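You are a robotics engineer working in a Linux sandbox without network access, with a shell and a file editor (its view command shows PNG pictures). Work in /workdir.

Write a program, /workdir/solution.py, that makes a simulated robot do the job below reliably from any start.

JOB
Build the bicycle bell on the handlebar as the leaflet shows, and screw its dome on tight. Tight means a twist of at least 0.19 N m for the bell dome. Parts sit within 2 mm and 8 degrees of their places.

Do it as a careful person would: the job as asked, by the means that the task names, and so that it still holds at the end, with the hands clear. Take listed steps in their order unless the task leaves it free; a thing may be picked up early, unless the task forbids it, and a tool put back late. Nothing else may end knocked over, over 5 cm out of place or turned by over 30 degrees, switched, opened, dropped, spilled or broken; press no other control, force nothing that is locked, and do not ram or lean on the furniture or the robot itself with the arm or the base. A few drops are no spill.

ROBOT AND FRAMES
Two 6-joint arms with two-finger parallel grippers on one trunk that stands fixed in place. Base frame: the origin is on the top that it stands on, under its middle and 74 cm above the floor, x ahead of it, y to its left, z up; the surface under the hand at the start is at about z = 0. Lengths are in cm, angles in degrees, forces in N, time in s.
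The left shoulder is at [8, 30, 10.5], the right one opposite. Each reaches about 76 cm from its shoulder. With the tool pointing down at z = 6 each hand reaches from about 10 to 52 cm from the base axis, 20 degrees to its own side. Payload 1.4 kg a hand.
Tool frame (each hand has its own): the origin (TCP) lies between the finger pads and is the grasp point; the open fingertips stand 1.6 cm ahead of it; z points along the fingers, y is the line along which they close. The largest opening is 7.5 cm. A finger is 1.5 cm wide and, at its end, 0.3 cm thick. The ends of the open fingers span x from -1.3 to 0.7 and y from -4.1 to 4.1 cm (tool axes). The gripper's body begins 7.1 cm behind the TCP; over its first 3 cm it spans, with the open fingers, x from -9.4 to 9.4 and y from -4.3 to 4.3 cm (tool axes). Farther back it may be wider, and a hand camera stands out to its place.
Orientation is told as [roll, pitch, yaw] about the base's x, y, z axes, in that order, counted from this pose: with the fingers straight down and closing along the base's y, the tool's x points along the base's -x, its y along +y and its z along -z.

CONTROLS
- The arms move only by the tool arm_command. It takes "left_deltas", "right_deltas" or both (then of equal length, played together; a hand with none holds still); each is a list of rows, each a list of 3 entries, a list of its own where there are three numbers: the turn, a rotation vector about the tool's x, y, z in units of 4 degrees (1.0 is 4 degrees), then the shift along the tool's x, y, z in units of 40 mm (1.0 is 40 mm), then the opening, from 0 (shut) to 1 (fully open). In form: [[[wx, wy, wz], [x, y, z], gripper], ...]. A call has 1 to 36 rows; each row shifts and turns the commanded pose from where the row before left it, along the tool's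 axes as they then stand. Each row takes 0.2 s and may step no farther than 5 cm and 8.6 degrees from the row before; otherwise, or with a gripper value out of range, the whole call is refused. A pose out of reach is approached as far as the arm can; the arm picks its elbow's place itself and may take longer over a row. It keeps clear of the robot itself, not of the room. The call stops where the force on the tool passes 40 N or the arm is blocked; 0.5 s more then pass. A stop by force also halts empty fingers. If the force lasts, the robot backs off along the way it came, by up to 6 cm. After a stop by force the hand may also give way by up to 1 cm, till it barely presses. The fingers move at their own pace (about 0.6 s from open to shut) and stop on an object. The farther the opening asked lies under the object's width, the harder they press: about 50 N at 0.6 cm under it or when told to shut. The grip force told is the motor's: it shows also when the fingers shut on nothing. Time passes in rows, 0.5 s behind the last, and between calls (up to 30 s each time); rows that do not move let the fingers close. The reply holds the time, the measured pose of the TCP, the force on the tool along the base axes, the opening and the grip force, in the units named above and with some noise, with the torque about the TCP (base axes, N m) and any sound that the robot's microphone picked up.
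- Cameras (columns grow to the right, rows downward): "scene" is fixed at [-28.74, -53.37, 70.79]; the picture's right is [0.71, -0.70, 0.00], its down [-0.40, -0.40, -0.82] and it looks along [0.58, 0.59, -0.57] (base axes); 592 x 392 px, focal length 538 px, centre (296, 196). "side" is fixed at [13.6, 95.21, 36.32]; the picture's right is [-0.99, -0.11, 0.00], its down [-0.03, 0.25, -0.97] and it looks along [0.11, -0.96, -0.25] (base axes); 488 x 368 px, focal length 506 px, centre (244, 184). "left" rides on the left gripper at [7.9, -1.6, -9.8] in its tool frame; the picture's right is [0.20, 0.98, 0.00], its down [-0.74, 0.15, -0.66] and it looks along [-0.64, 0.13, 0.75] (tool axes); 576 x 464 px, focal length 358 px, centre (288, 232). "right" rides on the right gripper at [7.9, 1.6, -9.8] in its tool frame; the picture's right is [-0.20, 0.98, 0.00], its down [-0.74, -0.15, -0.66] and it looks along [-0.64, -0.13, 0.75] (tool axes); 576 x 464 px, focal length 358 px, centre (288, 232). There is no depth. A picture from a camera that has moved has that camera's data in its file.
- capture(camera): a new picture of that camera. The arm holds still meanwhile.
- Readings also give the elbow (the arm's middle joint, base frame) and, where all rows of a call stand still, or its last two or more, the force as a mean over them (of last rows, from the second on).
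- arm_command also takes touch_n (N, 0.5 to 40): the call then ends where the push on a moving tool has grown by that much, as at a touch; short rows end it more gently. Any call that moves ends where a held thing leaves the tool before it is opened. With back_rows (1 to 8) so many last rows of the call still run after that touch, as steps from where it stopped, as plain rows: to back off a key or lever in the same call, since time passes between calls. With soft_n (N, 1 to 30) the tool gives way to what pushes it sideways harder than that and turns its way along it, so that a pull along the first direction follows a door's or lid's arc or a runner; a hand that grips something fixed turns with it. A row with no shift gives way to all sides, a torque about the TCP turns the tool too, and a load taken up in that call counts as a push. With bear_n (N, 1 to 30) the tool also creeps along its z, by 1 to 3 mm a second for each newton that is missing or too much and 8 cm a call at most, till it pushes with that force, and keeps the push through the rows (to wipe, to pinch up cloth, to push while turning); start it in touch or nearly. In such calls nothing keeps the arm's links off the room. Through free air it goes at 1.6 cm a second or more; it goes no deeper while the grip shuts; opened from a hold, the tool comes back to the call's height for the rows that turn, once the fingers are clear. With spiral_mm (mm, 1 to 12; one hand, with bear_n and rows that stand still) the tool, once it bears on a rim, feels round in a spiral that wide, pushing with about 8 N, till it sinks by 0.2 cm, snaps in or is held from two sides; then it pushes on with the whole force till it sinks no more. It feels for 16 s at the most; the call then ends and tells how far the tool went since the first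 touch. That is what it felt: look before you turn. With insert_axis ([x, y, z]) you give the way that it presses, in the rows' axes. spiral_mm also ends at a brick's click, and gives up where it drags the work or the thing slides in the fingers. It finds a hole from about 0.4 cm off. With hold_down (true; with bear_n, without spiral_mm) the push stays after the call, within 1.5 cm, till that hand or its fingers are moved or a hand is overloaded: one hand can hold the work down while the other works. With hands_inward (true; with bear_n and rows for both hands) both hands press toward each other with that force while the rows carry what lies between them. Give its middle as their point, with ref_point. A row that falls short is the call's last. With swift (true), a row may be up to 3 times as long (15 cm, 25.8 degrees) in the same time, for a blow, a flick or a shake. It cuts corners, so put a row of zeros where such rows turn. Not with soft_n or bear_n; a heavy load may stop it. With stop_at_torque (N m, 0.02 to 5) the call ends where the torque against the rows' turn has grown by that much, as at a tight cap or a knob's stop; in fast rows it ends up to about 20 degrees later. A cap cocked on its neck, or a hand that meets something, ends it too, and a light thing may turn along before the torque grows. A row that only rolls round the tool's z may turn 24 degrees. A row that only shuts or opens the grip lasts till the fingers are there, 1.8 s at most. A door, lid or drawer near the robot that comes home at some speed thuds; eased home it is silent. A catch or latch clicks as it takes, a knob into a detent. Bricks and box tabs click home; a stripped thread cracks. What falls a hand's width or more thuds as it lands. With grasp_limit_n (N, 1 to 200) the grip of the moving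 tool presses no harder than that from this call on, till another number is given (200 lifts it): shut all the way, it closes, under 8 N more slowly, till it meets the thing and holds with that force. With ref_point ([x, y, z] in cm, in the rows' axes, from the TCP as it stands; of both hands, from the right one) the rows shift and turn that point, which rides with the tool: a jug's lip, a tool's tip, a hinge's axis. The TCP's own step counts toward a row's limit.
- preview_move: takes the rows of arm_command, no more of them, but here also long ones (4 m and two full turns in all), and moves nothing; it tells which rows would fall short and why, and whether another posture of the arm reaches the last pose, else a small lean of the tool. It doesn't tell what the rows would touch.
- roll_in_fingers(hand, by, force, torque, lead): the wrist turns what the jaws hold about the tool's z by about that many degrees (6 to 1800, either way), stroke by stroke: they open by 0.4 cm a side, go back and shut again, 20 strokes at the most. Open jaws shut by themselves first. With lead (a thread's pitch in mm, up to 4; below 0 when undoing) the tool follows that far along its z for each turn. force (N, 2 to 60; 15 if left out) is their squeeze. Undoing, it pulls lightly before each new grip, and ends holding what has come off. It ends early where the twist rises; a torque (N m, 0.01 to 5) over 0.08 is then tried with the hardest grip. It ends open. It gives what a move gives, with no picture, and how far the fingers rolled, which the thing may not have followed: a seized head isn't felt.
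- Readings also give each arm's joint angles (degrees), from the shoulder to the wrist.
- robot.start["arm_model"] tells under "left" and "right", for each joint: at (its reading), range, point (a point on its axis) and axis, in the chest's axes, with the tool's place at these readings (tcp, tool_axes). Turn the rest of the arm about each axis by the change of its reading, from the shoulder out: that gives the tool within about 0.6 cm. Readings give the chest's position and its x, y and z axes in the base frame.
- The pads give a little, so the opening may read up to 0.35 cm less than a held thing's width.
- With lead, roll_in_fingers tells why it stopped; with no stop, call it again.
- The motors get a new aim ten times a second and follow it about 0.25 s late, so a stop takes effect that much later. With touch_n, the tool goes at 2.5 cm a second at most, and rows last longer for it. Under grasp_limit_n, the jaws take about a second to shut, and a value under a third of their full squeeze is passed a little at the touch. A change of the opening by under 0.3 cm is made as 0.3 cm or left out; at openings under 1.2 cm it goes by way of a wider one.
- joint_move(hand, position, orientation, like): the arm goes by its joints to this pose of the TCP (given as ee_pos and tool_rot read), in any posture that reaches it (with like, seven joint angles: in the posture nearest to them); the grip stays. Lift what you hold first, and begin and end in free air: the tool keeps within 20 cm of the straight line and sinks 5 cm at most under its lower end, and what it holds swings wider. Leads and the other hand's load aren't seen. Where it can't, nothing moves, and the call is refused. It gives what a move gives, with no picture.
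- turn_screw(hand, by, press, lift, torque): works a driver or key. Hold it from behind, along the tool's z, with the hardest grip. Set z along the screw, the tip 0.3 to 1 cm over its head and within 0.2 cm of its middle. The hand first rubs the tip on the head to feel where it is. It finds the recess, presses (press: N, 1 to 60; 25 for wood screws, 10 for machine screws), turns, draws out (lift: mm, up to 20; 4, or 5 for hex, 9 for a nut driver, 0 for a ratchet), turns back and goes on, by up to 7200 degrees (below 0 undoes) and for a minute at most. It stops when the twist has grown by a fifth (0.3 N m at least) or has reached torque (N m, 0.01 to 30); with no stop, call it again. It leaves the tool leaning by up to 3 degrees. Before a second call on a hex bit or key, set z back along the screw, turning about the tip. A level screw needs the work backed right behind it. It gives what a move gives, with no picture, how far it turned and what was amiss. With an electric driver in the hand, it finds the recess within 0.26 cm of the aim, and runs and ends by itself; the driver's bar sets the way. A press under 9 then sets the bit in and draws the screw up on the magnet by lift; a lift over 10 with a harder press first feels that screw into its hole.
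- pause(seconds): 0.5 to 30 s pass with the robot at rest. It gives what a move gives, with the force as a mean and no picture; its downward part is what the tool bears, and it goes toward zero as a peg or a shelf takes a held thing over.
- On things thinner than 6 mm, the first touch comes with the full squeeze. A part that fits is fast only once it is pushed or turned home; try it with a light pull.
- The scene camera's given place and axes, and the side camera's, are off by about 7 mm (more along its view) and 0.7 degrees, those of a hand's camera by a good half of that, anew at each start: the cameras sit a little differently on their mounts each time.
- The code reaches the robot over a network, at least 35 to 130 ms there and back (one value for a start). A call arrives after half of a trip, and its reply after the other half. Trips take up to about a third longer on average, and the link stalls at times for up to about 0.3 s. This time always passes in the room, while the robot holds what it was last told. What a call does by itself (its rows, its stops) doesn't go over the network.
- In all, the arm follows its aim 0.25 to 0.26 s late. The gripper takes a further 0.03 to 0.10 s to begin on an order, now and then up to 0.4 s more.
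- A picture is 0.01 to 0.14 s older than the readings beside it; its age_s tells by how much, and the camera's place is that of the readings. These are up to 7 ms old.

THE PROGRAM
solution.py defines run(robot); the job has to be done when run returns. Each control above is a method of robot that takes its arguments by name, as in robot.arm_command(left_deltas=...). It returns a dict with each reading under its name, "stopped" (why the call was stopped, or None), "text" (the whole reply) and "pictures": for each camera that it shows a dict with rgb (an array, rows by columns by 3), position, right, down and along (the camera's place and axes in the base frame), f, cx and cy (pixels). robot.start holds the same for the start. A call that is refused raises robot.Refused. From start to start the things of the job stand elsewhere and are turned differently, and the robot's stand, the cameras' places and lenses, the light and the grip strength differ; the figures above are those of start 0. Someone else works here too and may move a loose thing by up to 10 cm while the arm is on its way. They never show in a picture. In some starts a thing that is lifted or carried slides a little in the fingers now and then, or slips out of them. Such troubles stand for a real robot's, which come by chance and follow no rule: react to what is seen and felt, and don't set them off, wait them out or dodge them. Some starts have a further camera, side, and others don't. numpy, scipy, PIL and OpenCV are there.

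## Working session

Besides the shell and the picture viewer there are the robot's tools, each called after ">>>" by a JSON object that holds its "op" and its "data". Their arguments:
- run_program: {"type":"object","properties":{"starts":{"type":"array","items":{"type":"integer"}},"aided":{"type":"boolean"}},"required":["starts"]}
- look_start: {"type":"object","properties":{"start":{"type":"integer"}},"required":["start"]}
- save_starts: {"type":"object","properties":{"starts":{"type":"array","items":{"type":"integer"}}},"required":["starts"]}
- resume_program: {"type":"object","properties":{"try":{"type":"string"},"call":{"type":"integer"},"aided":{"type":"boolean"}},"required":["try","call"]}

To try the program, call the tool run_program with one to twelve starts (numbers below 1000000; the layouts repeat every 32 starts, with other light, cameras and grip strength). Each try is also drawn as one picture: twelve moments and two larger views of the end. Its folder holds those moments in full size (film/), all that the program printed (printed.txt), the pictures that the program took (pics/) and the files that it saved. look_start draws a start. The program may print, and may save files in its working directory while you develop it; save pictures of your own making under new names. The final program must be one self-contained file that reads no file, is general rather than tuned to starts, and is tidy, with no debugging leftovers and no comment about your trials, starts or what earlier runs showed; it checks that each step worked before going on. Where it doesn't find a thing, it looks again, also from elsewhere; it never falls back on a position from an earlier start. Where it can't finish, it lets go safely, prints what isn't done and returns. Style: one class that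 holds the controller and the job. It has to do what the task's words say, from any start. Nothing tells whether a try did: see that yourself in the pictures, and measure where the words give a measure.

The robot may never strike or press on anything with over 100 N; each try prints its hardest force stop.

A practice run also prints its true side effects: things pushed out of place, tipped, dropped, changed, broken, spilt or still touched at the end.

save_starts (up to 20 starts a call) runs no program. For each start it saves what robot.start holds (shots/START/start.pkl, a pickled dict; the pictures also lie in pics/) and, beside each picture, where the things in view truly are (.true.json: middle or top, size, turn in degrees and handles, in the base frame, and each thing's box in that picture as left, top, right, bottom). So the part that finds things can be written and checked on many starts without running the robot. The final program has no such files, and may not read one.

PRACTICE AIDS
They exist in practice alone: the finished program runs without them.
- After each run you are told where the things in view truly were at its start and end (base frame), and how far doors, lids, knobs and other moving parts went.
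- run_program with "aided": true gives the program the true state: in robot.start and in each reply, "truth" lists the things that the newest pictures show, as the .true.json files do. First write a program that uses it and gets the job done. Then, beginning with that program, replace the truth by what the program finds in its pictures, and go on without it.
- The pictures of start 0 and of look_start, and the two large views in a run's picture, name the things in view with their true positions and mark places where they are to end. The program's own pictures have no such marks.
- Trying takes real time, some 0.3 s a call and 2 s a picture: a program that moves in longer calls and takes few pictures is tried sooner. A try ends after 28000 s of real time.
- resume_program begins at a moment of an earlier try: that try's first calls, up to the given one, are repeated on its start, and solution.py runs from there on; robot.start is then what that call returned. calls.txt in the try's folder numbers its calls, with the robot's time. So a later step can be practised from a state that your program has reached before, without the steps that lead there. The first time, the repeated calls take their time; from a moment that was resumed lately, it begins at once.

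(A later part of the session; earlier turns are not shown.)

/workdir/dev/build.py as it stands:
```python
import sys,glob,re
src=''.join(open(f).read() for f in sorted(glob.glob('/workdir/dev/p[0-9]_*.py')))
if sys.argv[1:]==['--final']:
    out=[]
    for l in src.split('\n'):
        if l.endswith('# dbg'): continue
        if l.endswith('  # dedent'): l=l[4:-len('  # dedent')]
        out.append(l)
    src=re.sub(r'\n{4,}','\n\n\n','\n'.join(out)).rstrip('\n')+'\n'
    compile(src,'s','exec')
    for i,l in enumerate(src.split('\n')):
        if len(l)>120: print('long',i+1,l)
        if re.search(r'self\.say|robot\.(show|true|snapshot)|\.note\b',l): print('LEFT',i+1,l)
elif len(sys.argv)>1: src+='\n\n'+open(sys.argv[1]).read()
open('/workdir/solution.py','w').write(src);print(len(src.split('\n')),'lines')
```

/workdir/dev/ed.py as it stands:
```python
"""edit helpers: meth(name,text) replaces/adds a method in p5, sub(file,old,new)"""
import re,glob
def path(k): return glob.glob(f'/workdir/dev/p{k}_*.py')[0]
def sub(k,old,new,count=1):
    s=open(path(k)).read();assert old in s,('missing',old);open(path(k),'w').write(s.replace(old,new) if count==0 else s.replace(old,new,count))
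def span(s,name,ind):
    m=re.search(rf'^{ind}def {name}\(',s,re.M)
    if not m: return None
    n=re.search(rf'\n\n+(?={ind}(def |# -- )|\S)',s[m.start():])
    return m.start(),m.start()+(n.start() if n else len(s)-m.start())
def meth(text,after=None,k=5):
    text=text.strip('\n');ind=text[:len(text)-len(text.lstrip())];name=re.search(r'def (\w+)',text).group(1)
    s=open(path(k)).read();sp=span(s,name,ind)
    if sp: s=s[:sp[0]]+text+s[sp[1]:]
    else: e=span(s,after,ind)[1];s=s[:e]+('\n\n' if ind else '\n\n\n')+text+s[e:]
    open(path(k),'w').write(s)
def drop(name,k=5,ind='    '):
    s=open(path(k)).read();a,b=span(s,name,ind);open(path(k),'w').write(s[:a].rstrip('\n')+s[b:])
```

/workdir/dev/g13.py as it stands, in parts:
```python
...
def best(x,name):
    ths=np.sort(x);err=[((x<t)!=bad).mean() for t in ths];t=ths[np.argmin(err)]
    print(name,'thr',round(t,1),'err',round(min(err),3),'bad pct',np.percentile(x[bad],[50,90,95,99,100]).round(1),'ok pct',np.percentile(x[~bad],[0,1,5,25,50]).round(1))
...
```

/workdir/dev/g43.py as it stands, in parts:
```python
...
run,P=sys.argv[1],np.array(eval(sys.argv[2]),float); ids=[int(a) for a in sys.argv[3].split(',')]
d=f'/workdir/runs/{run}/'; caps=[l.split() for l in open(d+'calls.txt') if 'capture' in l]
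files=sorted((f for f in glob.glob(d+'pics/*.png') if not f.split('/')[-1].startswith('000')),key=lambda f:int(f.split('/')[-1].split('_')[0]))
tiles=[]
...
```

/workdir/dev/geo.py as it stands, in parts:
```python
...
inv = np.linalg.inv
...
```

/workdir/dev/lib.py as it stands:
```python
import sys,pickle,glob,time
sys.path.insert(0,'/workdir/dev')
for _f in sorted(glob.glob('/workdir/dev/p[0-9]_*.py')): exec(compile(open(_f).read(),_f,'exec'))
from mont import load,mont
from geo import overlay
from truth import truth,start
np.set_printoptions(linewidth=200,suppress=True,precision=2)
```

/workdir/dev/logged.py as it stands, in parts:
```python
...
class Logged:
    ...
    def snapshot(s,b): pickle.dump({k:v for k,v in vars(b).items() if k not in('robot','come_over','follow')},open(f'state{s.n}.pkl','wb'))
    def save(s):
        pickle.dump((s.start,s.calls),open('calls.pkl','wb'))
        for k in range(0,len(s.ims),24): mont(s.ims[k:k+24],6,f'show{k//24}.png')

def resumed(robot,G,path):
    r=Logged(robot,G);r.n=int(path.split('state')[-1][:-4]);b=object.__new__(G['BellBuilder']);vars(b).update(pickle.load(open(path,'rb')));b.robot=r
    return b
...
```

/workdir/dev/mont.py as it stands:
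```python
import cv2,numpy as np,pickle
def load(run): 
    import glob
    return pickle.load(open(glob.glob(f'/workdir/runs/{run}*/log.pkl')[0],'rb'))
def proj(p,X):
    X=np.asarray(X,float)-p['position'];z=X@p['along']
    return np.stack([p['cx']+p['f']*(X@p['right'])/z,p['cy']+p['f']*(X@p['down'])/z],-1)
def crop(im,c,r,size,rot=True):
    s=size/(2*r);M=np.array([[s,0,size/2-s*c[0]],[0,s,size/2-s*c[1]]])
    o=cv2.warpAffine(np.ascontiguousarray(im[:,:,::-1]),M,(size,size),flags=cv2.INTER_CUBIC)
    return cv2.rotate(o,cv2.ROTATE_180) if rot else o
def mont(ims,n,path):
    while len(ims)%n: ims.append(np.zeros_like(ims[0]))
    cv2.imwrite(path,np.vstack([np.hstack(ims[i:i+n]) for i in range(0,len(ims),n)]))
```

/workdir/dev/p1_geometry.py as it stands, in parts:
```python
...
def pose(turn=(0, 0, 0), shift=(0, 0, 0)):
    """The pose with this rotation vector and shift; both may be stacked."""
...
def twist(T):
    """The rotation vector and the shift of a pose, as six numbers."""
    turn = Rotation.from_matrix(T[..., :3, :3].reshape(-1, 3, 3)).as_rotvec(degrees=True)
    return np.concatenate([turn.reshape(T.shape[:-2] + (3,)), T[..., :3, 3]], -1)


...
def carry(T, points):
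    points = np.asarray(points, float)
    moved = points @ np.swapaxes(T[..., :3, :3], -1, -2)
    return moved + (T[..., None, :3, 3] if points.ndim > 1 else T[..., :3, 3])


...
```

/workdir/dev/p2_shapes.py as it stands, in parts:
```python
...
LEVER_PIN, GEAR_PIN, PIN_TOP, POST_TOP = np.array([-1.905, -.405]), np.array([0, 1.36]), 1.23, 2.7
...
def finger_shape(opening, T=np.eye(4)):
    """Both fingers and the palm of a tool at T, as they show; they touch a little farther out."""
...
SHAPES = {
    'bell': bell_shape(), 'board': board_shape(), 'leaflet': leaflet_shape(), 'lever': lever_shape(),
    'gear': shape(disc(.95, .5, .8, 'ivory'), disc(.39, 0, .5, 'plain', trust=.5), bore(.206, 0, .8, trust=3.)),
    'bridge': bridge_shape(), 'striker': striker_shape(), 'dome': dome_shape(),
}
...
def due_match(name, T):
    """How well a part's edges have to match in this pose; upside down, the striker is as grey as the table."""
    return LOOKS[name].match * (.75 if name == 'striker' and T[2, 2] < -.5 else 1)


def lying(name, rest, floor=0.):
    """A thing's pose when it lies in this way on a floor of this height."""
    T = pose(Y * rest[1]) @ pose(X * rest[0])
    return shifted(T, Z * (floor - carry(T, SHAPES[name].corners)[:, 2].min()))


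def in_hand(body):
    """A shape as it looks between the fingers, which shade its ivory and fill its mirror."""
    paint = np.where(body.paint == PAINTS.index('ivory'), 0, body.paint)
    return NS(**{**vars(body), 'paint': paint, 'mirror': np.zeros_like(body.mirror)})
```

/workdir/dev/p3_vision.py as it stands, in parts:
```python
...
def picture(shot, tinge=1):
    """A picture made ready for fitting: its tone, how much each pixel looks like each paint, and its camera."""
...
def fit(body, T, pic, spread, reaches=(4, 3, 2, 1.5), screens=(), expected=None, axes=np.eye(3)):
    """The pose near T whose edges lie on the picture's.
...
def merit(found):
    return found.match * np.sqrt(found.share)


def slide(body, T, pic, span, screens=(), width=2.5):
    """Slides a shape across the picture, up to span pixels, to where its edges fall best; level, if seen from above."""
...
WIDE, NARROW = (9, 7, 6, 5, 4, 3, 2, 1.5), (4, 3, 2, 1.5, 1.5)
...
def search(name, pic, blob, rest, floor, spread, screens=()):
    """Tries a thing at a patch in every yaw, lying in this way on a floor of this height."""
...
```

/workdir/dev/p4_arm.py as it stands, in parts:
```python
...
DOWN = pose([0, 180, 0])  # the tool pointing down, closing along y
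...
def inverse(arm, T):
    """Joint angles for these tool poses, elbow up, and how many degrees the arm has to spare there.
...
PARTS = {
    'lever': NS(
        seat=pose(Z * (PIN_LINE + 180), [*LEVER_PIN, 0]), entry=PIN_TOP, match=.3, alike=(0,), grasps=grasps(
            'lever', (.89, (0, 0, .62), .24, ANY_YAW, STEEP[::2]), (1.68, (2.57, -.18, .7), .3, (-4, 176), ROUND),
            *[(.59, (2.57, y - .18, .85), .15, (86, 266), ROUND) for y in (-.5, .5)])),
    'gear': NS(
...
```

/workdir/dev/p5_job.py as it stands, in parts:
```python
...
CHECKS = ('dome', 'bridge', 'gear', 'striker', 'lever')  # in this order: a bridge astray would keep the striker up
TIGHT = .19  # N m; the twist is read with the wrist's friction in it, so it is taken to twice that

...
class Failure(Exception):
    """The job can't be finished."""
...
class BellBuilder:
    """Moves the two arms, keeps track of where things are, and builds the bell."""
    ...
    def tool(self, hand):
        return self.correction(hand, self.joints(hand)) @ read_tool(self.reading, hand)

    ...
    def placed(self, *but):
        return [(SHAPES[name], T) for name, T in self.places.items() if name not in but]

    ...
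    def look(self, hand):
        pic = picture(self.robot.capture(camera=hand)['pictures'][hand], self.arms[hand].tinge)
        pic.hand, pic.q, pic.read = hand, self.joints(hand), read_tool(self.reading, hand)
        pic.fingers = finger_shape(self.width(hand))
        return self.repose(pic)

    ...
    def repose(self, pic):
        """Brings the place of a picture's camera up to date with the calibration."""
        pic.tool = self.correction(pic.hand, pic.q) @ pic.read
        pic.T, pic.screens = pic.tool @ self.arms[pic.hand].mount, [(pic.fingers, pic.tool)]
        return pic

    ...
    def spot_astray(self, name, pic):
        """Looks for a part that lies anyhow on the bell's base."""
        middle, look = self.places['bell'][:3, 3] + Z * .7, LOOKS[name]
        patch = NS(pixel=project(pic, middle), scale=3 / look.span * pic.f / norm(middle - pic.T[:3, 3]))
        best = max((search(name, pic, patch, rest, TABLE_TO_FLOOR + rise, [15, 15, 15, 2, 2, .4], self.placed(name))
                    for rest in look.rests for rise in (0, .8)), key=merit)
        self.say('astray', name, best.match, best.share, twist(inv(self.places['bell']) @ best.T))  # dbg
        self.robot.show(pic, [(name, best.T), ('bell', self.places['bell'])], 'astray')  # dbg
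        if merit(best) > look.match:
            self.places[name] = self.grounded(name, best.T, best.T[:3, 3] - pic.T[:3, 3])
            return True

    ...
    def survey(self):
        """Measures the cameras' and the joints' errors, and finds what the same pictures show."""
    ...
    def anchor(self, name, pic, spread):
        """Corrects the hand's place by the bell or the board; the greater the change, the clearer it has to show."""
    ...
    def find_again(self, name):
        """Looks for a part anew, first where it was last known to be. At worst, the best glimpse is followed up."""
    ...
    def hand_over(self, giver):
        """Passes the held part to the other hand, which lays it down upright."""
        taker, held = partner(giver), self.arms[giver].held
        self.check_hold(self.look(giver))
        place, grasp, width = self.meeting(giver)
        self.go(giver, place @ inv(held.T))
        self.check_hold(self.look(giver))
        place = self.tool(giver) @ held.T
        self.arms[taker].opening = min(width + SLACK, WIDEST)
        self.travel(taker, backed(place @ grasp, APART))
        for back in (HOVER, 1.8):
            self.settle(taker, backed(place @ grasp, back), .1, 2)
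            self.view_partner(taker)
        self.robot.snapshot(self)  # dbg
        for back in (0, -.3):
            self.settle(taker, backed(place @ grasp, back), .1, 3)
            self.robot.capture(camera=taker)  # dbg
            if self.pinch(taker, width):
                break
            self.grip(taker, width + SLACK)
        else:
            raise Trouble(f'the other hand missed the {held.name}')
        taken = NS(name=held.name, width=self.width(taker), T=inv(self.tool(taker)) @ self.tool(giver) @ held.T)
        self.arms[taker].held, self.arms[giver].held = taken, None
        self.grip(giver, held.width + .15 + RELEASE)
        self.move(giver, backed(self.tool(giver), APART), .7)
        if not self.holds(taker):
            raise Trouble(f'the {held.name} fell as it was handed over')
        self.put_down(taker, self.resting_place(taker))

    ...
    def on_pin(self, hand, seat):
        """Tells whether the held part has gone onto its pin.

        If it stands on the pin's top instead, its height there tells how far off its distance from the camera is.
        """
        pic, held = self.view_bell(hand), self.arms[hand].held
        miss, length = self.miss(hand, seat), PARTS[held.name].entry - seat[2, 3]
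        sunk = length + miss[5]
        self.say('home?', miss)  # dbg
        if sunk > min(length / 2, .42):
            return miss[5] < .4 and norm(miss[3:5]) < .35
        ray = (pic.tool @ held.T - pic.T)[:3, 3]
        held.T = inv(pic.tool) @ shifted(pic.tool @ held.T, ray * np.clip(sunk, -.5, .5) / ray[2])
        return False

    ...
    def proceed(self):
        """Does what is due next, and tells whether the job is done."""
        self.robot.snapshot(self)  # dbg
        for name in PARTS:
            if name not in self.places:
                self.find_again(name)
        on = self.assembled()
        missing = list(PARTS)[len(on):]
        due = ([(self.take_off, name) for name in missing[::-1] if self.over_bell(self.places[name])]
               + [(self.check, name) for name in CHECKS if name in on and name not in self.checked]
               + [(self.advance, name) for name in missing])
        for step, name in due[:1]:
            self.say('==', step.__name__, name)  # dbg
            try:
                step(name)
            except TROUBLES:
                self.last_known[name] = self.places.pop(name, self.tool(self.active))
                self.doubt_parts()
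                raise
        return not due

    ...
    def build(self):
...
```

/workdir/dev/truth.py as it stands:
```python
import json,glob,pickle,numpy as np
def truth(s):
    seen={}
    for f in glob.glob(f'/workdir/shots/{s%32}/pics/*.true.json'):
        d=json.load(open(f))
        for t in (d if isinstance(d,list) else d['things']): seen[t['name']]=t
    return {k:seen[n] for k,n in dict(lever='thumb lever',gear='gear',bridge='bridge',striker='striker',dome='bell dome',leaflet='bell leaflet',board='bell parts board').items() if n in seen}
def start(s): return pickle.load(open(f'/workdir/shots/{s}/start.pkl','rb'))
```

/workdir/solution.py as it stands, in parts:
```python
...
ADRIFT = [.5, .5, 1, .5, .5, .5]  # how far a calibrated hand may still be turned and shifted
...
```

```bash
cd /workdir/dev; cat > h3.py <<'E'
# offline replay of a final-build try from its saved pictures
from lib import *
import json,os
def shots(run):
    d=f'/workdir/runs/{run}/'; caps=[int(l.split()[0]) for l in open(d+'calls.txt') if 'capture' in l]
    files=sorted((f for f in glob.glob(d+'pics/*.png') if not f.split('/')[-1].startswith('000')),key=lambda f:int(f.split('/')[-1].split('_')[0]))
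    return dict(zip(caps,files))
def load_pic(b,f,width=7.49):
    j=json.load(open(f[:-3]+'json')); h=f.split('_')[-1][:-4]; j['rgb']=cv2.imread(f)[...,::-1].copy(); arm=b.arms[h]
    pic=picture(j,arm.tinge); pic.rgb=j['rgb']; pic.hand=h; pic.read=pic.T@inv(arm.told); pic.q=inverse(arm,pic.read)[0]; pic.fingers=finger_shape(width)
    return b.repose(pic)
def surveyed(run,n):
    f=f'/tmp/b_{run}.pkl'; S=shots(run)
    quiet=NS(start=pickle.load(open(f'/workdir/shots/{n}/start.pkl','rb')),show=lambda *a:None,say=lambda *a:None,true=lambda *a:'')
    b=BellBuilder(quiet)
    if os.path.exists(f): vars(b).update(pickle.load(open(f,'rb')))
    else:
        for a in b.arms.values(): a.told=a.mount
        it=iter(S.values()); b.aim=lambda *a:None; b.look=lambda h:load_pic(b,next(it)); b.find=lambda *a:None
        b.survey(); del b.aim,b.look,b.find
        pickle.dump({k:v for k,v in vars(b).items() if k!='robot'},open(f,'wb'))
    b.say=lambda *a:print('   ',*[np.round(x,2) if isinstance(x,(float,np.floating,np.ndarray)) else x for x in a])
    return b,S
E
cat > g44.py <<'E'
from h3 import *
b,S=surveyed('056_start749',749); print({k:twist(T) for k,T in b.places.items()}, b.arms['left'].offsets)
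for n in ('lever','gear','bridge'): b.places[n]=b.places['bell']@PARTS[n].seat
table=b.places.pop('striker',None)
for n in (224,226,229,238):
    pic=load_pic(b,S[n],4.15); b.anchor('bell',pic,ADRIFT); bell=b.places['bell']
    body=in_hand(SHAPES['striker']); T=bell@pose(Z*90,[0,0,POST_TOP+(.5 if n<230 else -.5)])
    f=max((fit(body,slide(body,T@pose(Z*y),pic,20)[1],pic,[10,10,10,1,1,1],WIDE+NARROW) for y in (0,)),key=lambda f:f.match)
    print(n,'free',round(f.match,2),twist(inv(bell)@f.T@pose(Z*-90)),'in tool',twist(inv(pic.tool)@f.T)[3:], 'weights in tool',carry(inv(pic.tool)@f.T,Z*1.29),'tool z',twist(pic.tool@inv(DOWN)))
E
time python g44.py
```

```text
{'bell': array([  0.  ,   0.  , -45.03,  30.84,   9.54,   7.3 ]), 'board': array([ 0.  ,  0.  , 19.96, 48.72, 26.65, -0.  ]), 'leaflet': array([  0.  ,   0.  , -49.03,  62.67,  14.48,   0.  ]), 'bridge': array([-0.  , -0.  , 19.65, 44.46, 28.06,  2.  ]), 'striker': array([ 0.  ,  0.  , 93.13, 45.78,  9.75,  0.  ]), 'dome': array([-0.  , -0.  , -1.46,  6.54,  6.68,  0.18])} [0.3  0.1  0.27 1.66 0.88 0.74]
    anchor bell 0.61 0.87 [-0.56 -0.23 -0.05  0.03 -0.02  0.01]
224 free 0.65 [-0.79 -1.2  -1.03 -0.18 -0.05  3.73] in tool [ 0.41 -0.03  2.04] weights in tool [ 0.27 -0.01  0.76] tool z [ -2.78  -7.2  -45.18  30.8    9.55  13.1 ]
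    anchor bell 0.61 0.87 [ 0.12 -0.07 -0.07 -0.03 -0.01 -0.01]
226 free 0.65 [-0.38 -0.89 -0.35 -0.38 -0.07  3.7 ] in tool [ 0.38 -0.02  2.08] weights in tool [ 0.25 -0.01  0.8 ] tool z [ -2.61  -6.62 -44.89  30.62   9.68  13.11]
    anchor bell 0.59 0.87 [-0.03 -0.02 -0.02 -0.02 -0.04 -0.03]
229 free 0.65 [-1.27  0.65 -0.77 -0.52 -0.11  3.83] in tool [ 0.44 -0.04  2.01] weights in tool [ 0.3  -0.01  0.73] tool z [ -2.26  -5.38 -44.85  30.59   9.7   13.18]
    anchor bell 0.55 0.86 [-0.06 -0.18  0.06 -0.03  0.02 -0.05]
238 free 0.66 [-1.3   0.19 -0.74 -0.4  -0.09  2.81] in tool [ 0.42 -0.04  2.02] weights in tool [ 0.29 -0.01  0.74] tool z [ -2.12  -5.09 -44.83  30.69   9.63  12.16]
real	0m19.357s
user	0m21.611s
sys	0m0.479s
```

```bash
cd /workdir/dev; python - <<'E'
import glob,re,numpy as np,collections
out=collections.defaultdict(list)
for f in sorted(glob.glob('/workdir/runs/0[345]*/log.txt')):
    name=None; L=open(f).read().split('\n')
    for i,l in enumerate(L):
        m=re.search(r' hold (\w+)',l)
        if m: name=m[1]
        if 'home?' in l:
            v=[float(x) for x in l.split('[')[1].strip(']').split()]
            out[name].append((round(dict(striker=2.3,bridge=.43).get(name,1.23)+v[5],2),f.split('/')[-2],l.split()[1],'release' in ' '.join(L[i+1:i+3])))
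for k,v in out.items():
    s=np.array([x[0] for x in v]); print(k,len(v),dict(zip(np.arange(-.8,2.6,.2).round(1).tolist(),np.histogram(s,np.arange(-.8,2.7,.2))[0].tolist())))
print([x for x in out['striker'] if .3<x[0]<1.3])
E
cat > g45.py <<'E'
from h3 import *
b,S=surveyed('056_start749',749)
for n in ('lever','gear','bridge'): b.places[n]=b.places['bell']@PARTS[n].seat
bell=b.places['bell']
for n in (241,243,245,247,249,253,255,257,259):
    b.places['striker']=bell@PARTS['striker'].seat
    pic=load_pic(b,S[n]); b.say=lambda *a:None; b.anchor('bell',pic,ADRIFT); body=SHAPES['striker']; o=b.placed('striker')
    T=pose(Z*53,[29.4,10.5,0])@lying('striker',(180,0),7.3+1.0)
    f=max((fit(body,slide(body,T@pose(Z*y),pic,25,o)[1],pic,[15,15,15,2,2,.4],WIDE,o) for y in (-10,0,10)),key=merit)
    g=fit(in_hand(body),f.T,pic,[15,15,15,2,2,.4],NARROW,o)
    print(n,'true',round(f.match,2),round(f.share,2),twist(inv(bell)@f.T@pose(X*180)))
    b.say=lambda *a:print('     ',*[np.round(x,2) if isinstance(x,(float,np.floating,np.ndarray)) else x for x in a]); t=time.time()
    print('     ',b.spot_astray('striker',pic),round(time.time()-t,1))
E
python g45.py
```

```text
lever 191 {-0.8: 0, -0.6: 0, -0.4: 1, -0.2: 9, -0.0: 11, 0.2: 6, 0.4: 2, 0.6: 2, 0.8: 4, 1.0: 99, 1.2: 54, 1.4: 2, 1.6: 1, 1.8: 0, 2.0: 0, 2.2: 0, 2.4: 0}
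gear 182 {-0.8: 0, -0.6: 0, -0.4: 2, -0.2: 4, -0.0: 7, 0.2: 6, 0.4: 1, 0.6: 2, 0.8: 25, 1.0: 71, 1.2: 61, 1.4: 3, 1.6: 0, 1.8: 0, 2.0: 0, 2.2: 0, 2.4: 0}
bridge 202 {-0.8: 0, -0.6: 0, -0.4: 2, -0.2: 9, -0.0: 27, 0.2: 38, 0.4: 112, 0.6: 14, 0.8: 0, 1.0: 0, 1.2: 0, 1.4: 0, 1.6: 0, 1.8: 0, 2.0: 0, 2.2: 0, 2.4: 0}
striker 229 {-0.8: 0, -0.6: 0, -0.4: 1, -0.2: 11, -0.0: 47, 0.2: 2, 0.4: 0, 0.6: 0, 0.8: 0, 1.0: 1, 1.2: 3, 1.4: 0, 1.6: 2, 1.8: 5, 2.0: 26, 2.2: 128, 2.4: 3}
[(1.22, '039_start263', '#461', True), (1.09, '049_start617', '#489', True), (1.22, '049_start617', '#572', True)]
241 true 0.46 1.0 [  2.3    0.68 101.11  -1.82  -0.34   2.63]
      astray striker 0.32 0.62 [148.33  98.18   1.93  -0.91  -0.39   2.23]
      None 9.1
243 true 0.44 1.0 [ -0.97  -2.29 100.58  -1.86  -0.35   2.64]
      astray striker 0.34 0.68 [148.5   98.34   2.89  -0.9   -0.39   2.25]
      None 9.4
245 true 0.36 1.0 [ -1.45  -1.32 101.04  -1.88  -0.29   2.63]
      astray striker 0.35 1.0 [-137.89  112.52   -2.79   -1.92   -0.31    2.64]
      None 8.7
247 true 0.36 1.0 [ -0.33  -0.29 100.69  -1.95  -0.19   2.72]
      astray striker 0.38 1.0 [-138.91  113.5    -1.45   -1.93   -0.2     2.69]
      None 8.7
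249 true 0.33 1.0 [ -1.47   0.92 101.09  -1.89  -0.08   2.7 ]
      astray striker 0.33 1.0 [ 138.35 -113.56    1.95   -1.89   -0.1     2.67]
      None 8.9
253 true 0.31 1.0 [  0.88  -0.87 101.12  -1.85  -0.39   2.66]
      astray striker 0.39 0.63 [-146.96 -103.22   -2.37   -0.89   -0.27    1.89]
      None 9.8
255 true 0.31 0.96 [ -8.18   6.84 102.02  -1.85  -0.17   2.42]
      astray striker 0.35 0.96 [ 137.21 -111.99    2.96   -1.81   -0.26    2.45]
      None 9.5
257 true 0.33 1.0 [  1.33  -1.   100.8   -1.79  -0.36   2.57]
      astray striker 0.33 1.0 [-115.   -137.35   -1.84   -1.79   -0.33    2.5 ]
      None 9.3
259 true 0.39 0.96 [ 4.57  1.13 99.71 -1.72 -0.34  2.42]
      astray striker 0.43 0.89 [-115.75 -135.96   -0.36   -1.83   -0.24    2.28]
      None 10.8
```

```bash
cd /workdir/dev; mkdir -p bak056; cp p?_*.py bak056/; cat > ed64.py <<'E'
from ed import *
sub(5, "if sunk > min(length / 2, .42):", "if sunk > max(.38 * length, .22):")
sub(5, "for rest in look.rests for rise in (0, .8)), key=merit)\n", "for rest in look.rests for rise in (0, .6, 1.2)), key=merit)\n        self.glimpses.append(best)\n")
sub(5, "        if merit(best) > look.match:\n", "        if merit(best) > due_match(name, best.T):\n")
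sub(5, "TIGHT = .19 ", "PATIENCE = 3600  # s, after which the job is given up\nTIGHT = .19 ")
sub(5, """        self.robot.snapshot(self)  # dbg
        for name in PARTS:
            if name not in self.places:
                self.find_again(name)
""", """        self.robot.snapshot(self)  # dbg
        if self.reading['time_s'] > PATIENCE:
            raise Failure('the job is taking too long')
        for name in PARTS:
            if name not in self.places:
                self.find_again(name)
""")
E
python ed64.py; cat > g46.py <<'E'
from h3 import *
b,S=surveyed('056_start749',749)
for n in ('lever','gear','bridge','striker'): b.places[n]=b.places['bell']@PARTS[n].seat
b.arms['right'].parked=True; b.active='left'; b.arms['left'].opening=6.
del b.say
pickle.dump({k:v for k,v in vars(b).items() if k!='robot'},open('/workdir/runs/056_start749/state240.pkl','wb'))
E
python g46.py; cat > /tmp/e_r.py <<'E'
def run(robot):
    import logged
    globals()['PATIENCE'] = 1500
    b = logged.resumed(robot, globals(), '/workdir/runs/056_start749/state240.pkl')
    b.reading = robot.start
    try: b.build()
    finally: b.robot.save()
E
python build.py /tmp/e_r.py
```

```text
2073 lines
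```

>>> {"op": "resume_program", "data": {"try": "056_start749", "call": 240, "aided": true}}

```text
start 749: the program ran to its end; ended at 1322 s after 494 calls; force stops 0; side effects: none; picture: runs/058_start749/film.png
truly, at the start (base frame, cm): thumb lever middle [42.3, 39.3, 0.7], turned -11.0 degrees; gear middle [54.1, 25.3, 2.0], turned -160.0 degrees; bridge middle [45.0, 28.1, 2.2], turned -160.0 degrees; striker middle [46.4, 9.9, 0.7], turned 94.0 degrees; bell dome middle [7.2, 6.7, 1.3], turned -21.0 degrees; bell parts board middle [49.3, 26.7, 1.1], turned -160.0 degrees; bell leaflet middle [69.2, 7.3, 13.3], turned -139.0 degrees
truly, at the end (base frame, cm): thumb lever middle [29.2, 10.7, 7.9], turned -136.0 degrees; gear middle [32.4, 10.5, 7.6], turned -148.0 degrees; bridge middle [31.1, 10.6, 8.3], turned 177.0 degrees; striker middle [31.4, 9.6, 8.4], turned 44.0 degrees; bell dome middle [31.5, 9.5, 9.1], turned 39.0 degrees; bell parts board middle [49.2, 26.8, 1.1], turned -159.0 degrees
 325.9 #249 TROUBLE the bridge is not on its pin
 551.3 #337 TROUBLE the fingers missed the striker
The bell is built; the twist on its dome was read as 0.51 N m.
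```

```bash
cd /workdir/dev; grep -E "==|TROUBLE|astray|spotted|glimpse|home\?|plan|inspect|grip" ../runs/058_start749/log.txt | cut -c1-140 | head -70
```

```text
 312.4 #240 == check bridge
 312.4 #241 inspect bridge 0.12 0.63 [-0.62 -0.15  0.18 -0.    0.02  0.16] 0.21
 316.1 #243 inspect bridge 0.23 0.36 [ 0.29 -0.03  0.31 -0.   -0.01 -0.07] 0.17
 319.1 #245 inspect bridge 0.22 0.4 [ 0.05  0.18 -1.98  0.   -0.01 -0.07] 0.18
 323.0 #247 inspect bridge 0.16 0.61 [-0.57  0.09 -3.12  0.    0.01  0.3 ] 0.19
 325.9 #249 inspect bridge 0.18 0.64 [-0.36  0.08  2.47 -0.    0.01  0.1 ] 0.15
 325.9 #249 TROUBLE the bridge is not on its pin
 327.3 #251 inspect bridge 0.17 0.63 [-0.27  0.03  2.53 -0.    0.01  0.13] 0.15
 327.3 #251 astray bridge 0.22 0.93 [93.23 44.58 25.01 -0.32  1.72  1.67]
 335.4 #253 inspect bridge 0.22 0.35 [ 0.09 -0.    0.48  0.   -0.   -0.09] 0.2
 335.4 #253 astray bridge 0.24 0.84 [70.43 34.31 36.04  0.08  1.18  1.77]
 344.3 #255 inspect bridge 0.14 0.65 [-0.38 -0.47  5.81 -0.01  0.01  0.14] 0.21
 344.3 #255 astray bridge 0.22 1.0 [101.27  42.2   24.83  -0.31   2.     1.85]
 349.5 #257 inspect bridge 0.16 0.35 [-0.3  -0.01 -0.21  0.    0.01 -0.15] 0.17
 349.5 #257 astray bridge 0.39 1.0 [  51.39  -73.37 -117.56   -1.07    0.84    1.85]
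 355.6 #259 inspect bridge 0.23 0.41 [ 0.21 -0.21  5.02  0.   -0.   -0.06] 0.25
 355.6 #259 astray bridge 0.32 0.82 [  38.55  -90.7  -108.65   -0.82    0.58    1.8 ]
 533.8 #322 glimpse bridge 0.43 [ -0.     0.   134.55  32.64  13.52   0.84]
 533.8 #322 == take_off striker
 551.3 #337 grip 3.4 0.1
 551.3 #337 TROUBLE the fingers missed the striker
 553.8 #340 inspect striker 0.04 0.97 [-1.78  2.75 58.19  0.01  0.01  0.83] 0.04
 553.8 #340 astray striker 0.29 0.72 [144.66  95.53   7.61  -0.77  -0.47   1.67]
 580.9 #342 inspect striker 0.05 1.0 [-2.19  4.12 -4.58  0.   -0.    1.35] 0.05
 580.9 #342 astray striker 0.36 1.0 [-116.41 -136.33   -1.59   -1.79   -0.41    2.52]
 580.9 #342 == take_off striker
 580.9 #342 plan striker left stop 0 total 5.34 efforts 0.22 0.22 pick [ -3.14  -9.67 -35.92  29.2   10.7   10.84] put [ -3.14  -9.67 -35.92
 625.7 #351 grip 0.67 56.9
 641.8 #362 == check gear
 646.5 #365 inspect gear 0.61 0.66 [ 0.2  -0.11  0.51 -0.    0.   -0.03] 0.61
 646.5 #365 == check lever
 646.5 #366 inspect lever 0.57 0.85 [-1.49 -3.02 -1.5  -0.01  0.02  0.12] 0.56
 646.5 #366 == advance bridge
 646.5 #366 no plan 60.01 46.36
 741.6 #401 spotted board 0.73 0.76 [ 1.01 -1.16 19.62 49.88 26.81  0.16]
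 830.8 #433 inspect bridge 0.89 0.79 [ 0.75  1.16  0.31 -0.   -0.01 -0.02] 0.9
 830.8 #433 plan bridge left stop 1 total 1.19 efforts 0.59 0.59 pick [  0.    -0.   -92.22  30.51  10.5    9.8 ] put [  0.    -0.   -92.22 
 843.2 #441 grip 3.38 56.7
 863.7 #466 home? [ 0.14  0.43  0.23  0.08 -0.03 -0.01]
 867.1 #468 == check bridge
 867.1 #469 inspect bridge 0.86 0.67 [-1.31 -0.75  0.09 -0.02  0.02 -0.04] 0.94
 867.1 #469 == check lever
 867.1 #470 inspect lever 0.83 0.6 [-1.26 -4.13 -1.31 -0.02  0.02  0.07] 0.81
 867.1 #470 == advance striker
 867.1 #470 plan striker left stop 0 total 5.22 efforts 0.1 0.1 pick [ -0.    -0.   -30.01  16.01   6.47   2.64] put [ -0.    -0.   -30.01  
 907.8 #489 grip 0.67 57.2
 949.2 #507 grip 4.12 56.1
 977.8 #524 == advance striker
 977.8 #524 plan striker left stop 1 total 1.16 efforts 0.18 0.98 pick [ -5.24  -6.82 -74.93  34.06  -3.7    2.34] put [ -3.14  -7.58 -44.96
1021.4 #548 grip 4.12 56.4
1048.0 #579 home? [-0.09  0.7  -0.35 -0.13 -0.04  0.09]
1051.6 #581 == check bridge
1051.6 #582 inspect bridge 0.91 0.55 [-0.23  0.72 -0.69  0.    0.01 -0.02] 0.92
1051.6 #582 == check striker
1051.6 #583 inspect striker 0.67 0.93 [-1.33 -2.09  0.08 -0.01  0.01  0.08] 0.67
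1051.6 #583 == check lever
1051.6 #584 inspect lever 0.75 0.66 [-1.77 -4.1  -1.35 -0.03 -0.    0.11] 0.75
1051.6 #584 == advance dome
1051.6 #584 plan dome left stop 4 total 3.37 efforts 1.04 1.01 pick [-7.6  19.02 43.09  6.91  7.02  1.88] put [-20.91  12.07 118.57  30.75  
1065.4 #586 plan dome left stop 4 total 5.32 efforts 2.12 1.9 pick [-2.8  29.91 10.44  7.1   6.77  1.6 ] put [ 23.51  23.51 -87.75  31.    3
1089.6 #608 grip 5.62 45.8
1109.2 #621 == advance dome
1109.2 #621 plan dome left stop 1 total 0.31 efforts 0.09 0.22 pick [  0.     0.   -75.06  30.99  38.07   2.  ] put [ 0.    0.   74.97 30.86
1130.0 #641 grip 5.67 49.2
1175.6 #677 regrip [-0.15  0.28  0.21 -0.08  0.03 -0.12]
1196.1 #683 regrip [ 0.21  0.09 -0.01  0.02  0.05 -0.11]
1217.6 #690 regrip [-0.07  0.27 -0.2   0.05 -0.03  0.02]
1239.1 #698 regrip [-0.01  0.04  0.   -0.02  0.03 -0.09]
1258.7 #704 regrip [-0.01  0.04  0.    0.07 -0.07  0.  ]
1280.0 #711 regrip [ 0.01  0.14 -0.1   0.04  0.01 -0.1 ]
```

```bash
cd /workdir/dev; mkdir -p bak058; cp p?_*.py bak058/; cat > ed65.py <<'E'
from ed import *
sub(5, """            raise Failure('the job is taking too long')
        for name in PARTS:
""", """            raise Failure('the job is taking too long')
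        for name in reversed(PARTS):
""")
sub(5, """                self.last_known[name] = self.places.pop(name, self.tool(self.active))
""", """                suspects = {name}
                if step == self.check and on[-1] not in self.checked:  # the topmost part may have fallen over it
                    suspects.add(on[-1])
                for suspect in suspects:
                    self.last_known[suspect] = self.places.pop(suspect, self.tool(self.active))
""")
E
python ed65.py; python --version; sed -i 's/= 1500/= 520/' /tmp/e_r.py; python build.py /tmp/e_r.py
```

```text
Python 3.13.15
2077 lines
```

>>> {"op": "resume_program", "data": {"try": "056_start749", "call": 240, "aided": true}}

```text
start 749: the program ran to its end; ended at 581 s after 98 calls; force stops 0; side effects: none; picture: runs/059_start749/film.png
truly, at the start (base frame, cm): thumb lever middle [42.3, 39.3, 0.7], turned -11.0 degrees; gear middle [54.1, 25.3, 2.0], turned -160.0 degrees; bridge middle [45.0, 28.1, 2.2], turned -160.0 degrees; striker middle [46.4, 9.9, 0.7], turned 94.0 degrees; bell dome middle [7.2, 6.7, 1.3], turned -21.0 degrees; bell parts board middle [49.3, 26.7, 1.1], turned -160.0 degrees; bell leaflet middle [69.2, 7.3, 13.3], turned -139.0 degrees
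truly, at the end (base frame, cm): thumb lever middle [29.2, 10.7, 7.9], turned -135.0 degrees; bridge middle [31.1, 10.6, 8.3], turned 178.0 degrees; striker middle [34.8, -3.4, 0.7], turned 16.0 degrees; bell dome middle [7.2, 6.7, 1.3], turned -21.0 degrees; bell parts board middle [49.2, 26.8, 1.1], turned -159.0 degrees
 325.8 #249 TROUBLE the bridge is not on its pin
Stopped: the job is taking too long. Still to do: fit the striker, fit the dome.
```

```bash
cd /workdir; grep -E "==|TROUBLE|astray|spotted|glimpse|home\?|inspect|grip" $(ls -d runs/*_start749 | tail -1)/log.txt | cut -c1-130 | head -50
```

```text
 312.4 #240 == check bridge
 312.4 #241 inspect bridge 0.15 0.63 [ 0.31  0.2   1.5   0.   -0.    0.08] 0.15
 316.1 #243 inspect bridge 0.18 0.6 [ 1.04  0.17 -1.27 -0.   -0.03  0.21] 0.2
 319.0 #245 inspect bridge 0.18 0.49 [ 0.04  0.28 -2.25  0.   -0.01 -0.05] 0.21
 322.8 #247 inspect bridge 0.16 0.61 [-0.61  0.01 -3.6   0.    0.02  0.28] 0.18
 325.8 #249 inspect bridge 0.18 0.63 [-0.73  0.34 -0.01  0.    0.02  0.09] 0.17
 325.8 #249 TROUBLE the bridge is not on its pin
 327.1 #251 inspect striker 0.04 0.92 [ 0.38 -1.2  36.78 -0.   -0.   -0.01] 0.04
 327.1 #251 astray striker 0.33 1.0 [-135.96  110.5    -5.69   -1.94   -0.35    2.52]
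 351.6 #253 inspect striker 0.05 1.0 [-1.35  4.22 31.55  0.01 -0.01  1.45] 0.05
 351.6 #253 astray striker 0.33 1.0 [-115.44 -137.46   -2.01   -1.79   -0.3     2.43]
 384.5 #255 inspect striker 0.06 0.92 [  2.21  -0.87 -18.23   0.01  -0.    -0.23] 0.07
 384.5 #255 astray striker 0.36 1.0 [ 139.27 -113.22    0.42   -1.81   -0.39    2.29]
 384.5 #256 inspect bridge 0.8 0.64 [-0.16 -0.77  0.17 -0.    0.    0.02] 0.81
 384.5 #256 == take_off striker
 429.9 #265 grip 0.67 57.0
 446.1 #276 == check bridge
 451.2 #279 inspect bridge 0.92 1.0 [-0.45 -0.31  1.09 -0.03  0.01  0.05] 0.93
 451.2 #279 == check lever
 451.2 #280 inspect lever 0.81 0.6 [-0.97 -3.81 -1.12 -0.02  0.    0.06] 0.78
 451.2 #280 == advance striker
 494.2 #302 grip 0.67 56.9
 533.6 #317 grip 4.12 56.0
```

```bash
cd /workdir/dev; python build.py --final; python unused.py; cp ../solution.py final_060.py; diff final_056.py final_060.py; python -c "import ast;ast.parse(open('/workdir/solution.py').read())"
```

```text
2012 lines
func __init__
736a737
> PATIENCE = 3600  # s, after which the job is given up
1088,1089c1089,1091
<                     for rest in look.rests for rise in (0, .8)), key=merit)
<         if merit(best) > look.match:
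---
>                     for rest in look.rests for rise in (0, .6, 1.2)), key=merit)
>         self.glimpses.append(best)
>         if merit(best) > due_match(name, best.T):
1658c1660
<         if sunk > min(length / 2, .42):
---
>         if sunk > max(.38 * length, .22):
1932c1934,1936
<         for name in PARTS:
---
>         if self.reading['time_s'] > PATIENCE:
>             raise Failure('the job is taking too long')
>         for name in reversed(PARTS):
1944c1948,1952
<                 self.last_known[name] = self.places.pop(name, self.tool(self.active))
---
>                 suspects = {name}
>                 if step == self.check and on[-1] not in self.checked:  # the topmost part may have fallen over it
>                     suspects.add(on[-1])
>                 for suspect in suspects:
>                     self.last_known[suspect] = self.places.pop(suspect, self.tool(self.active))
```

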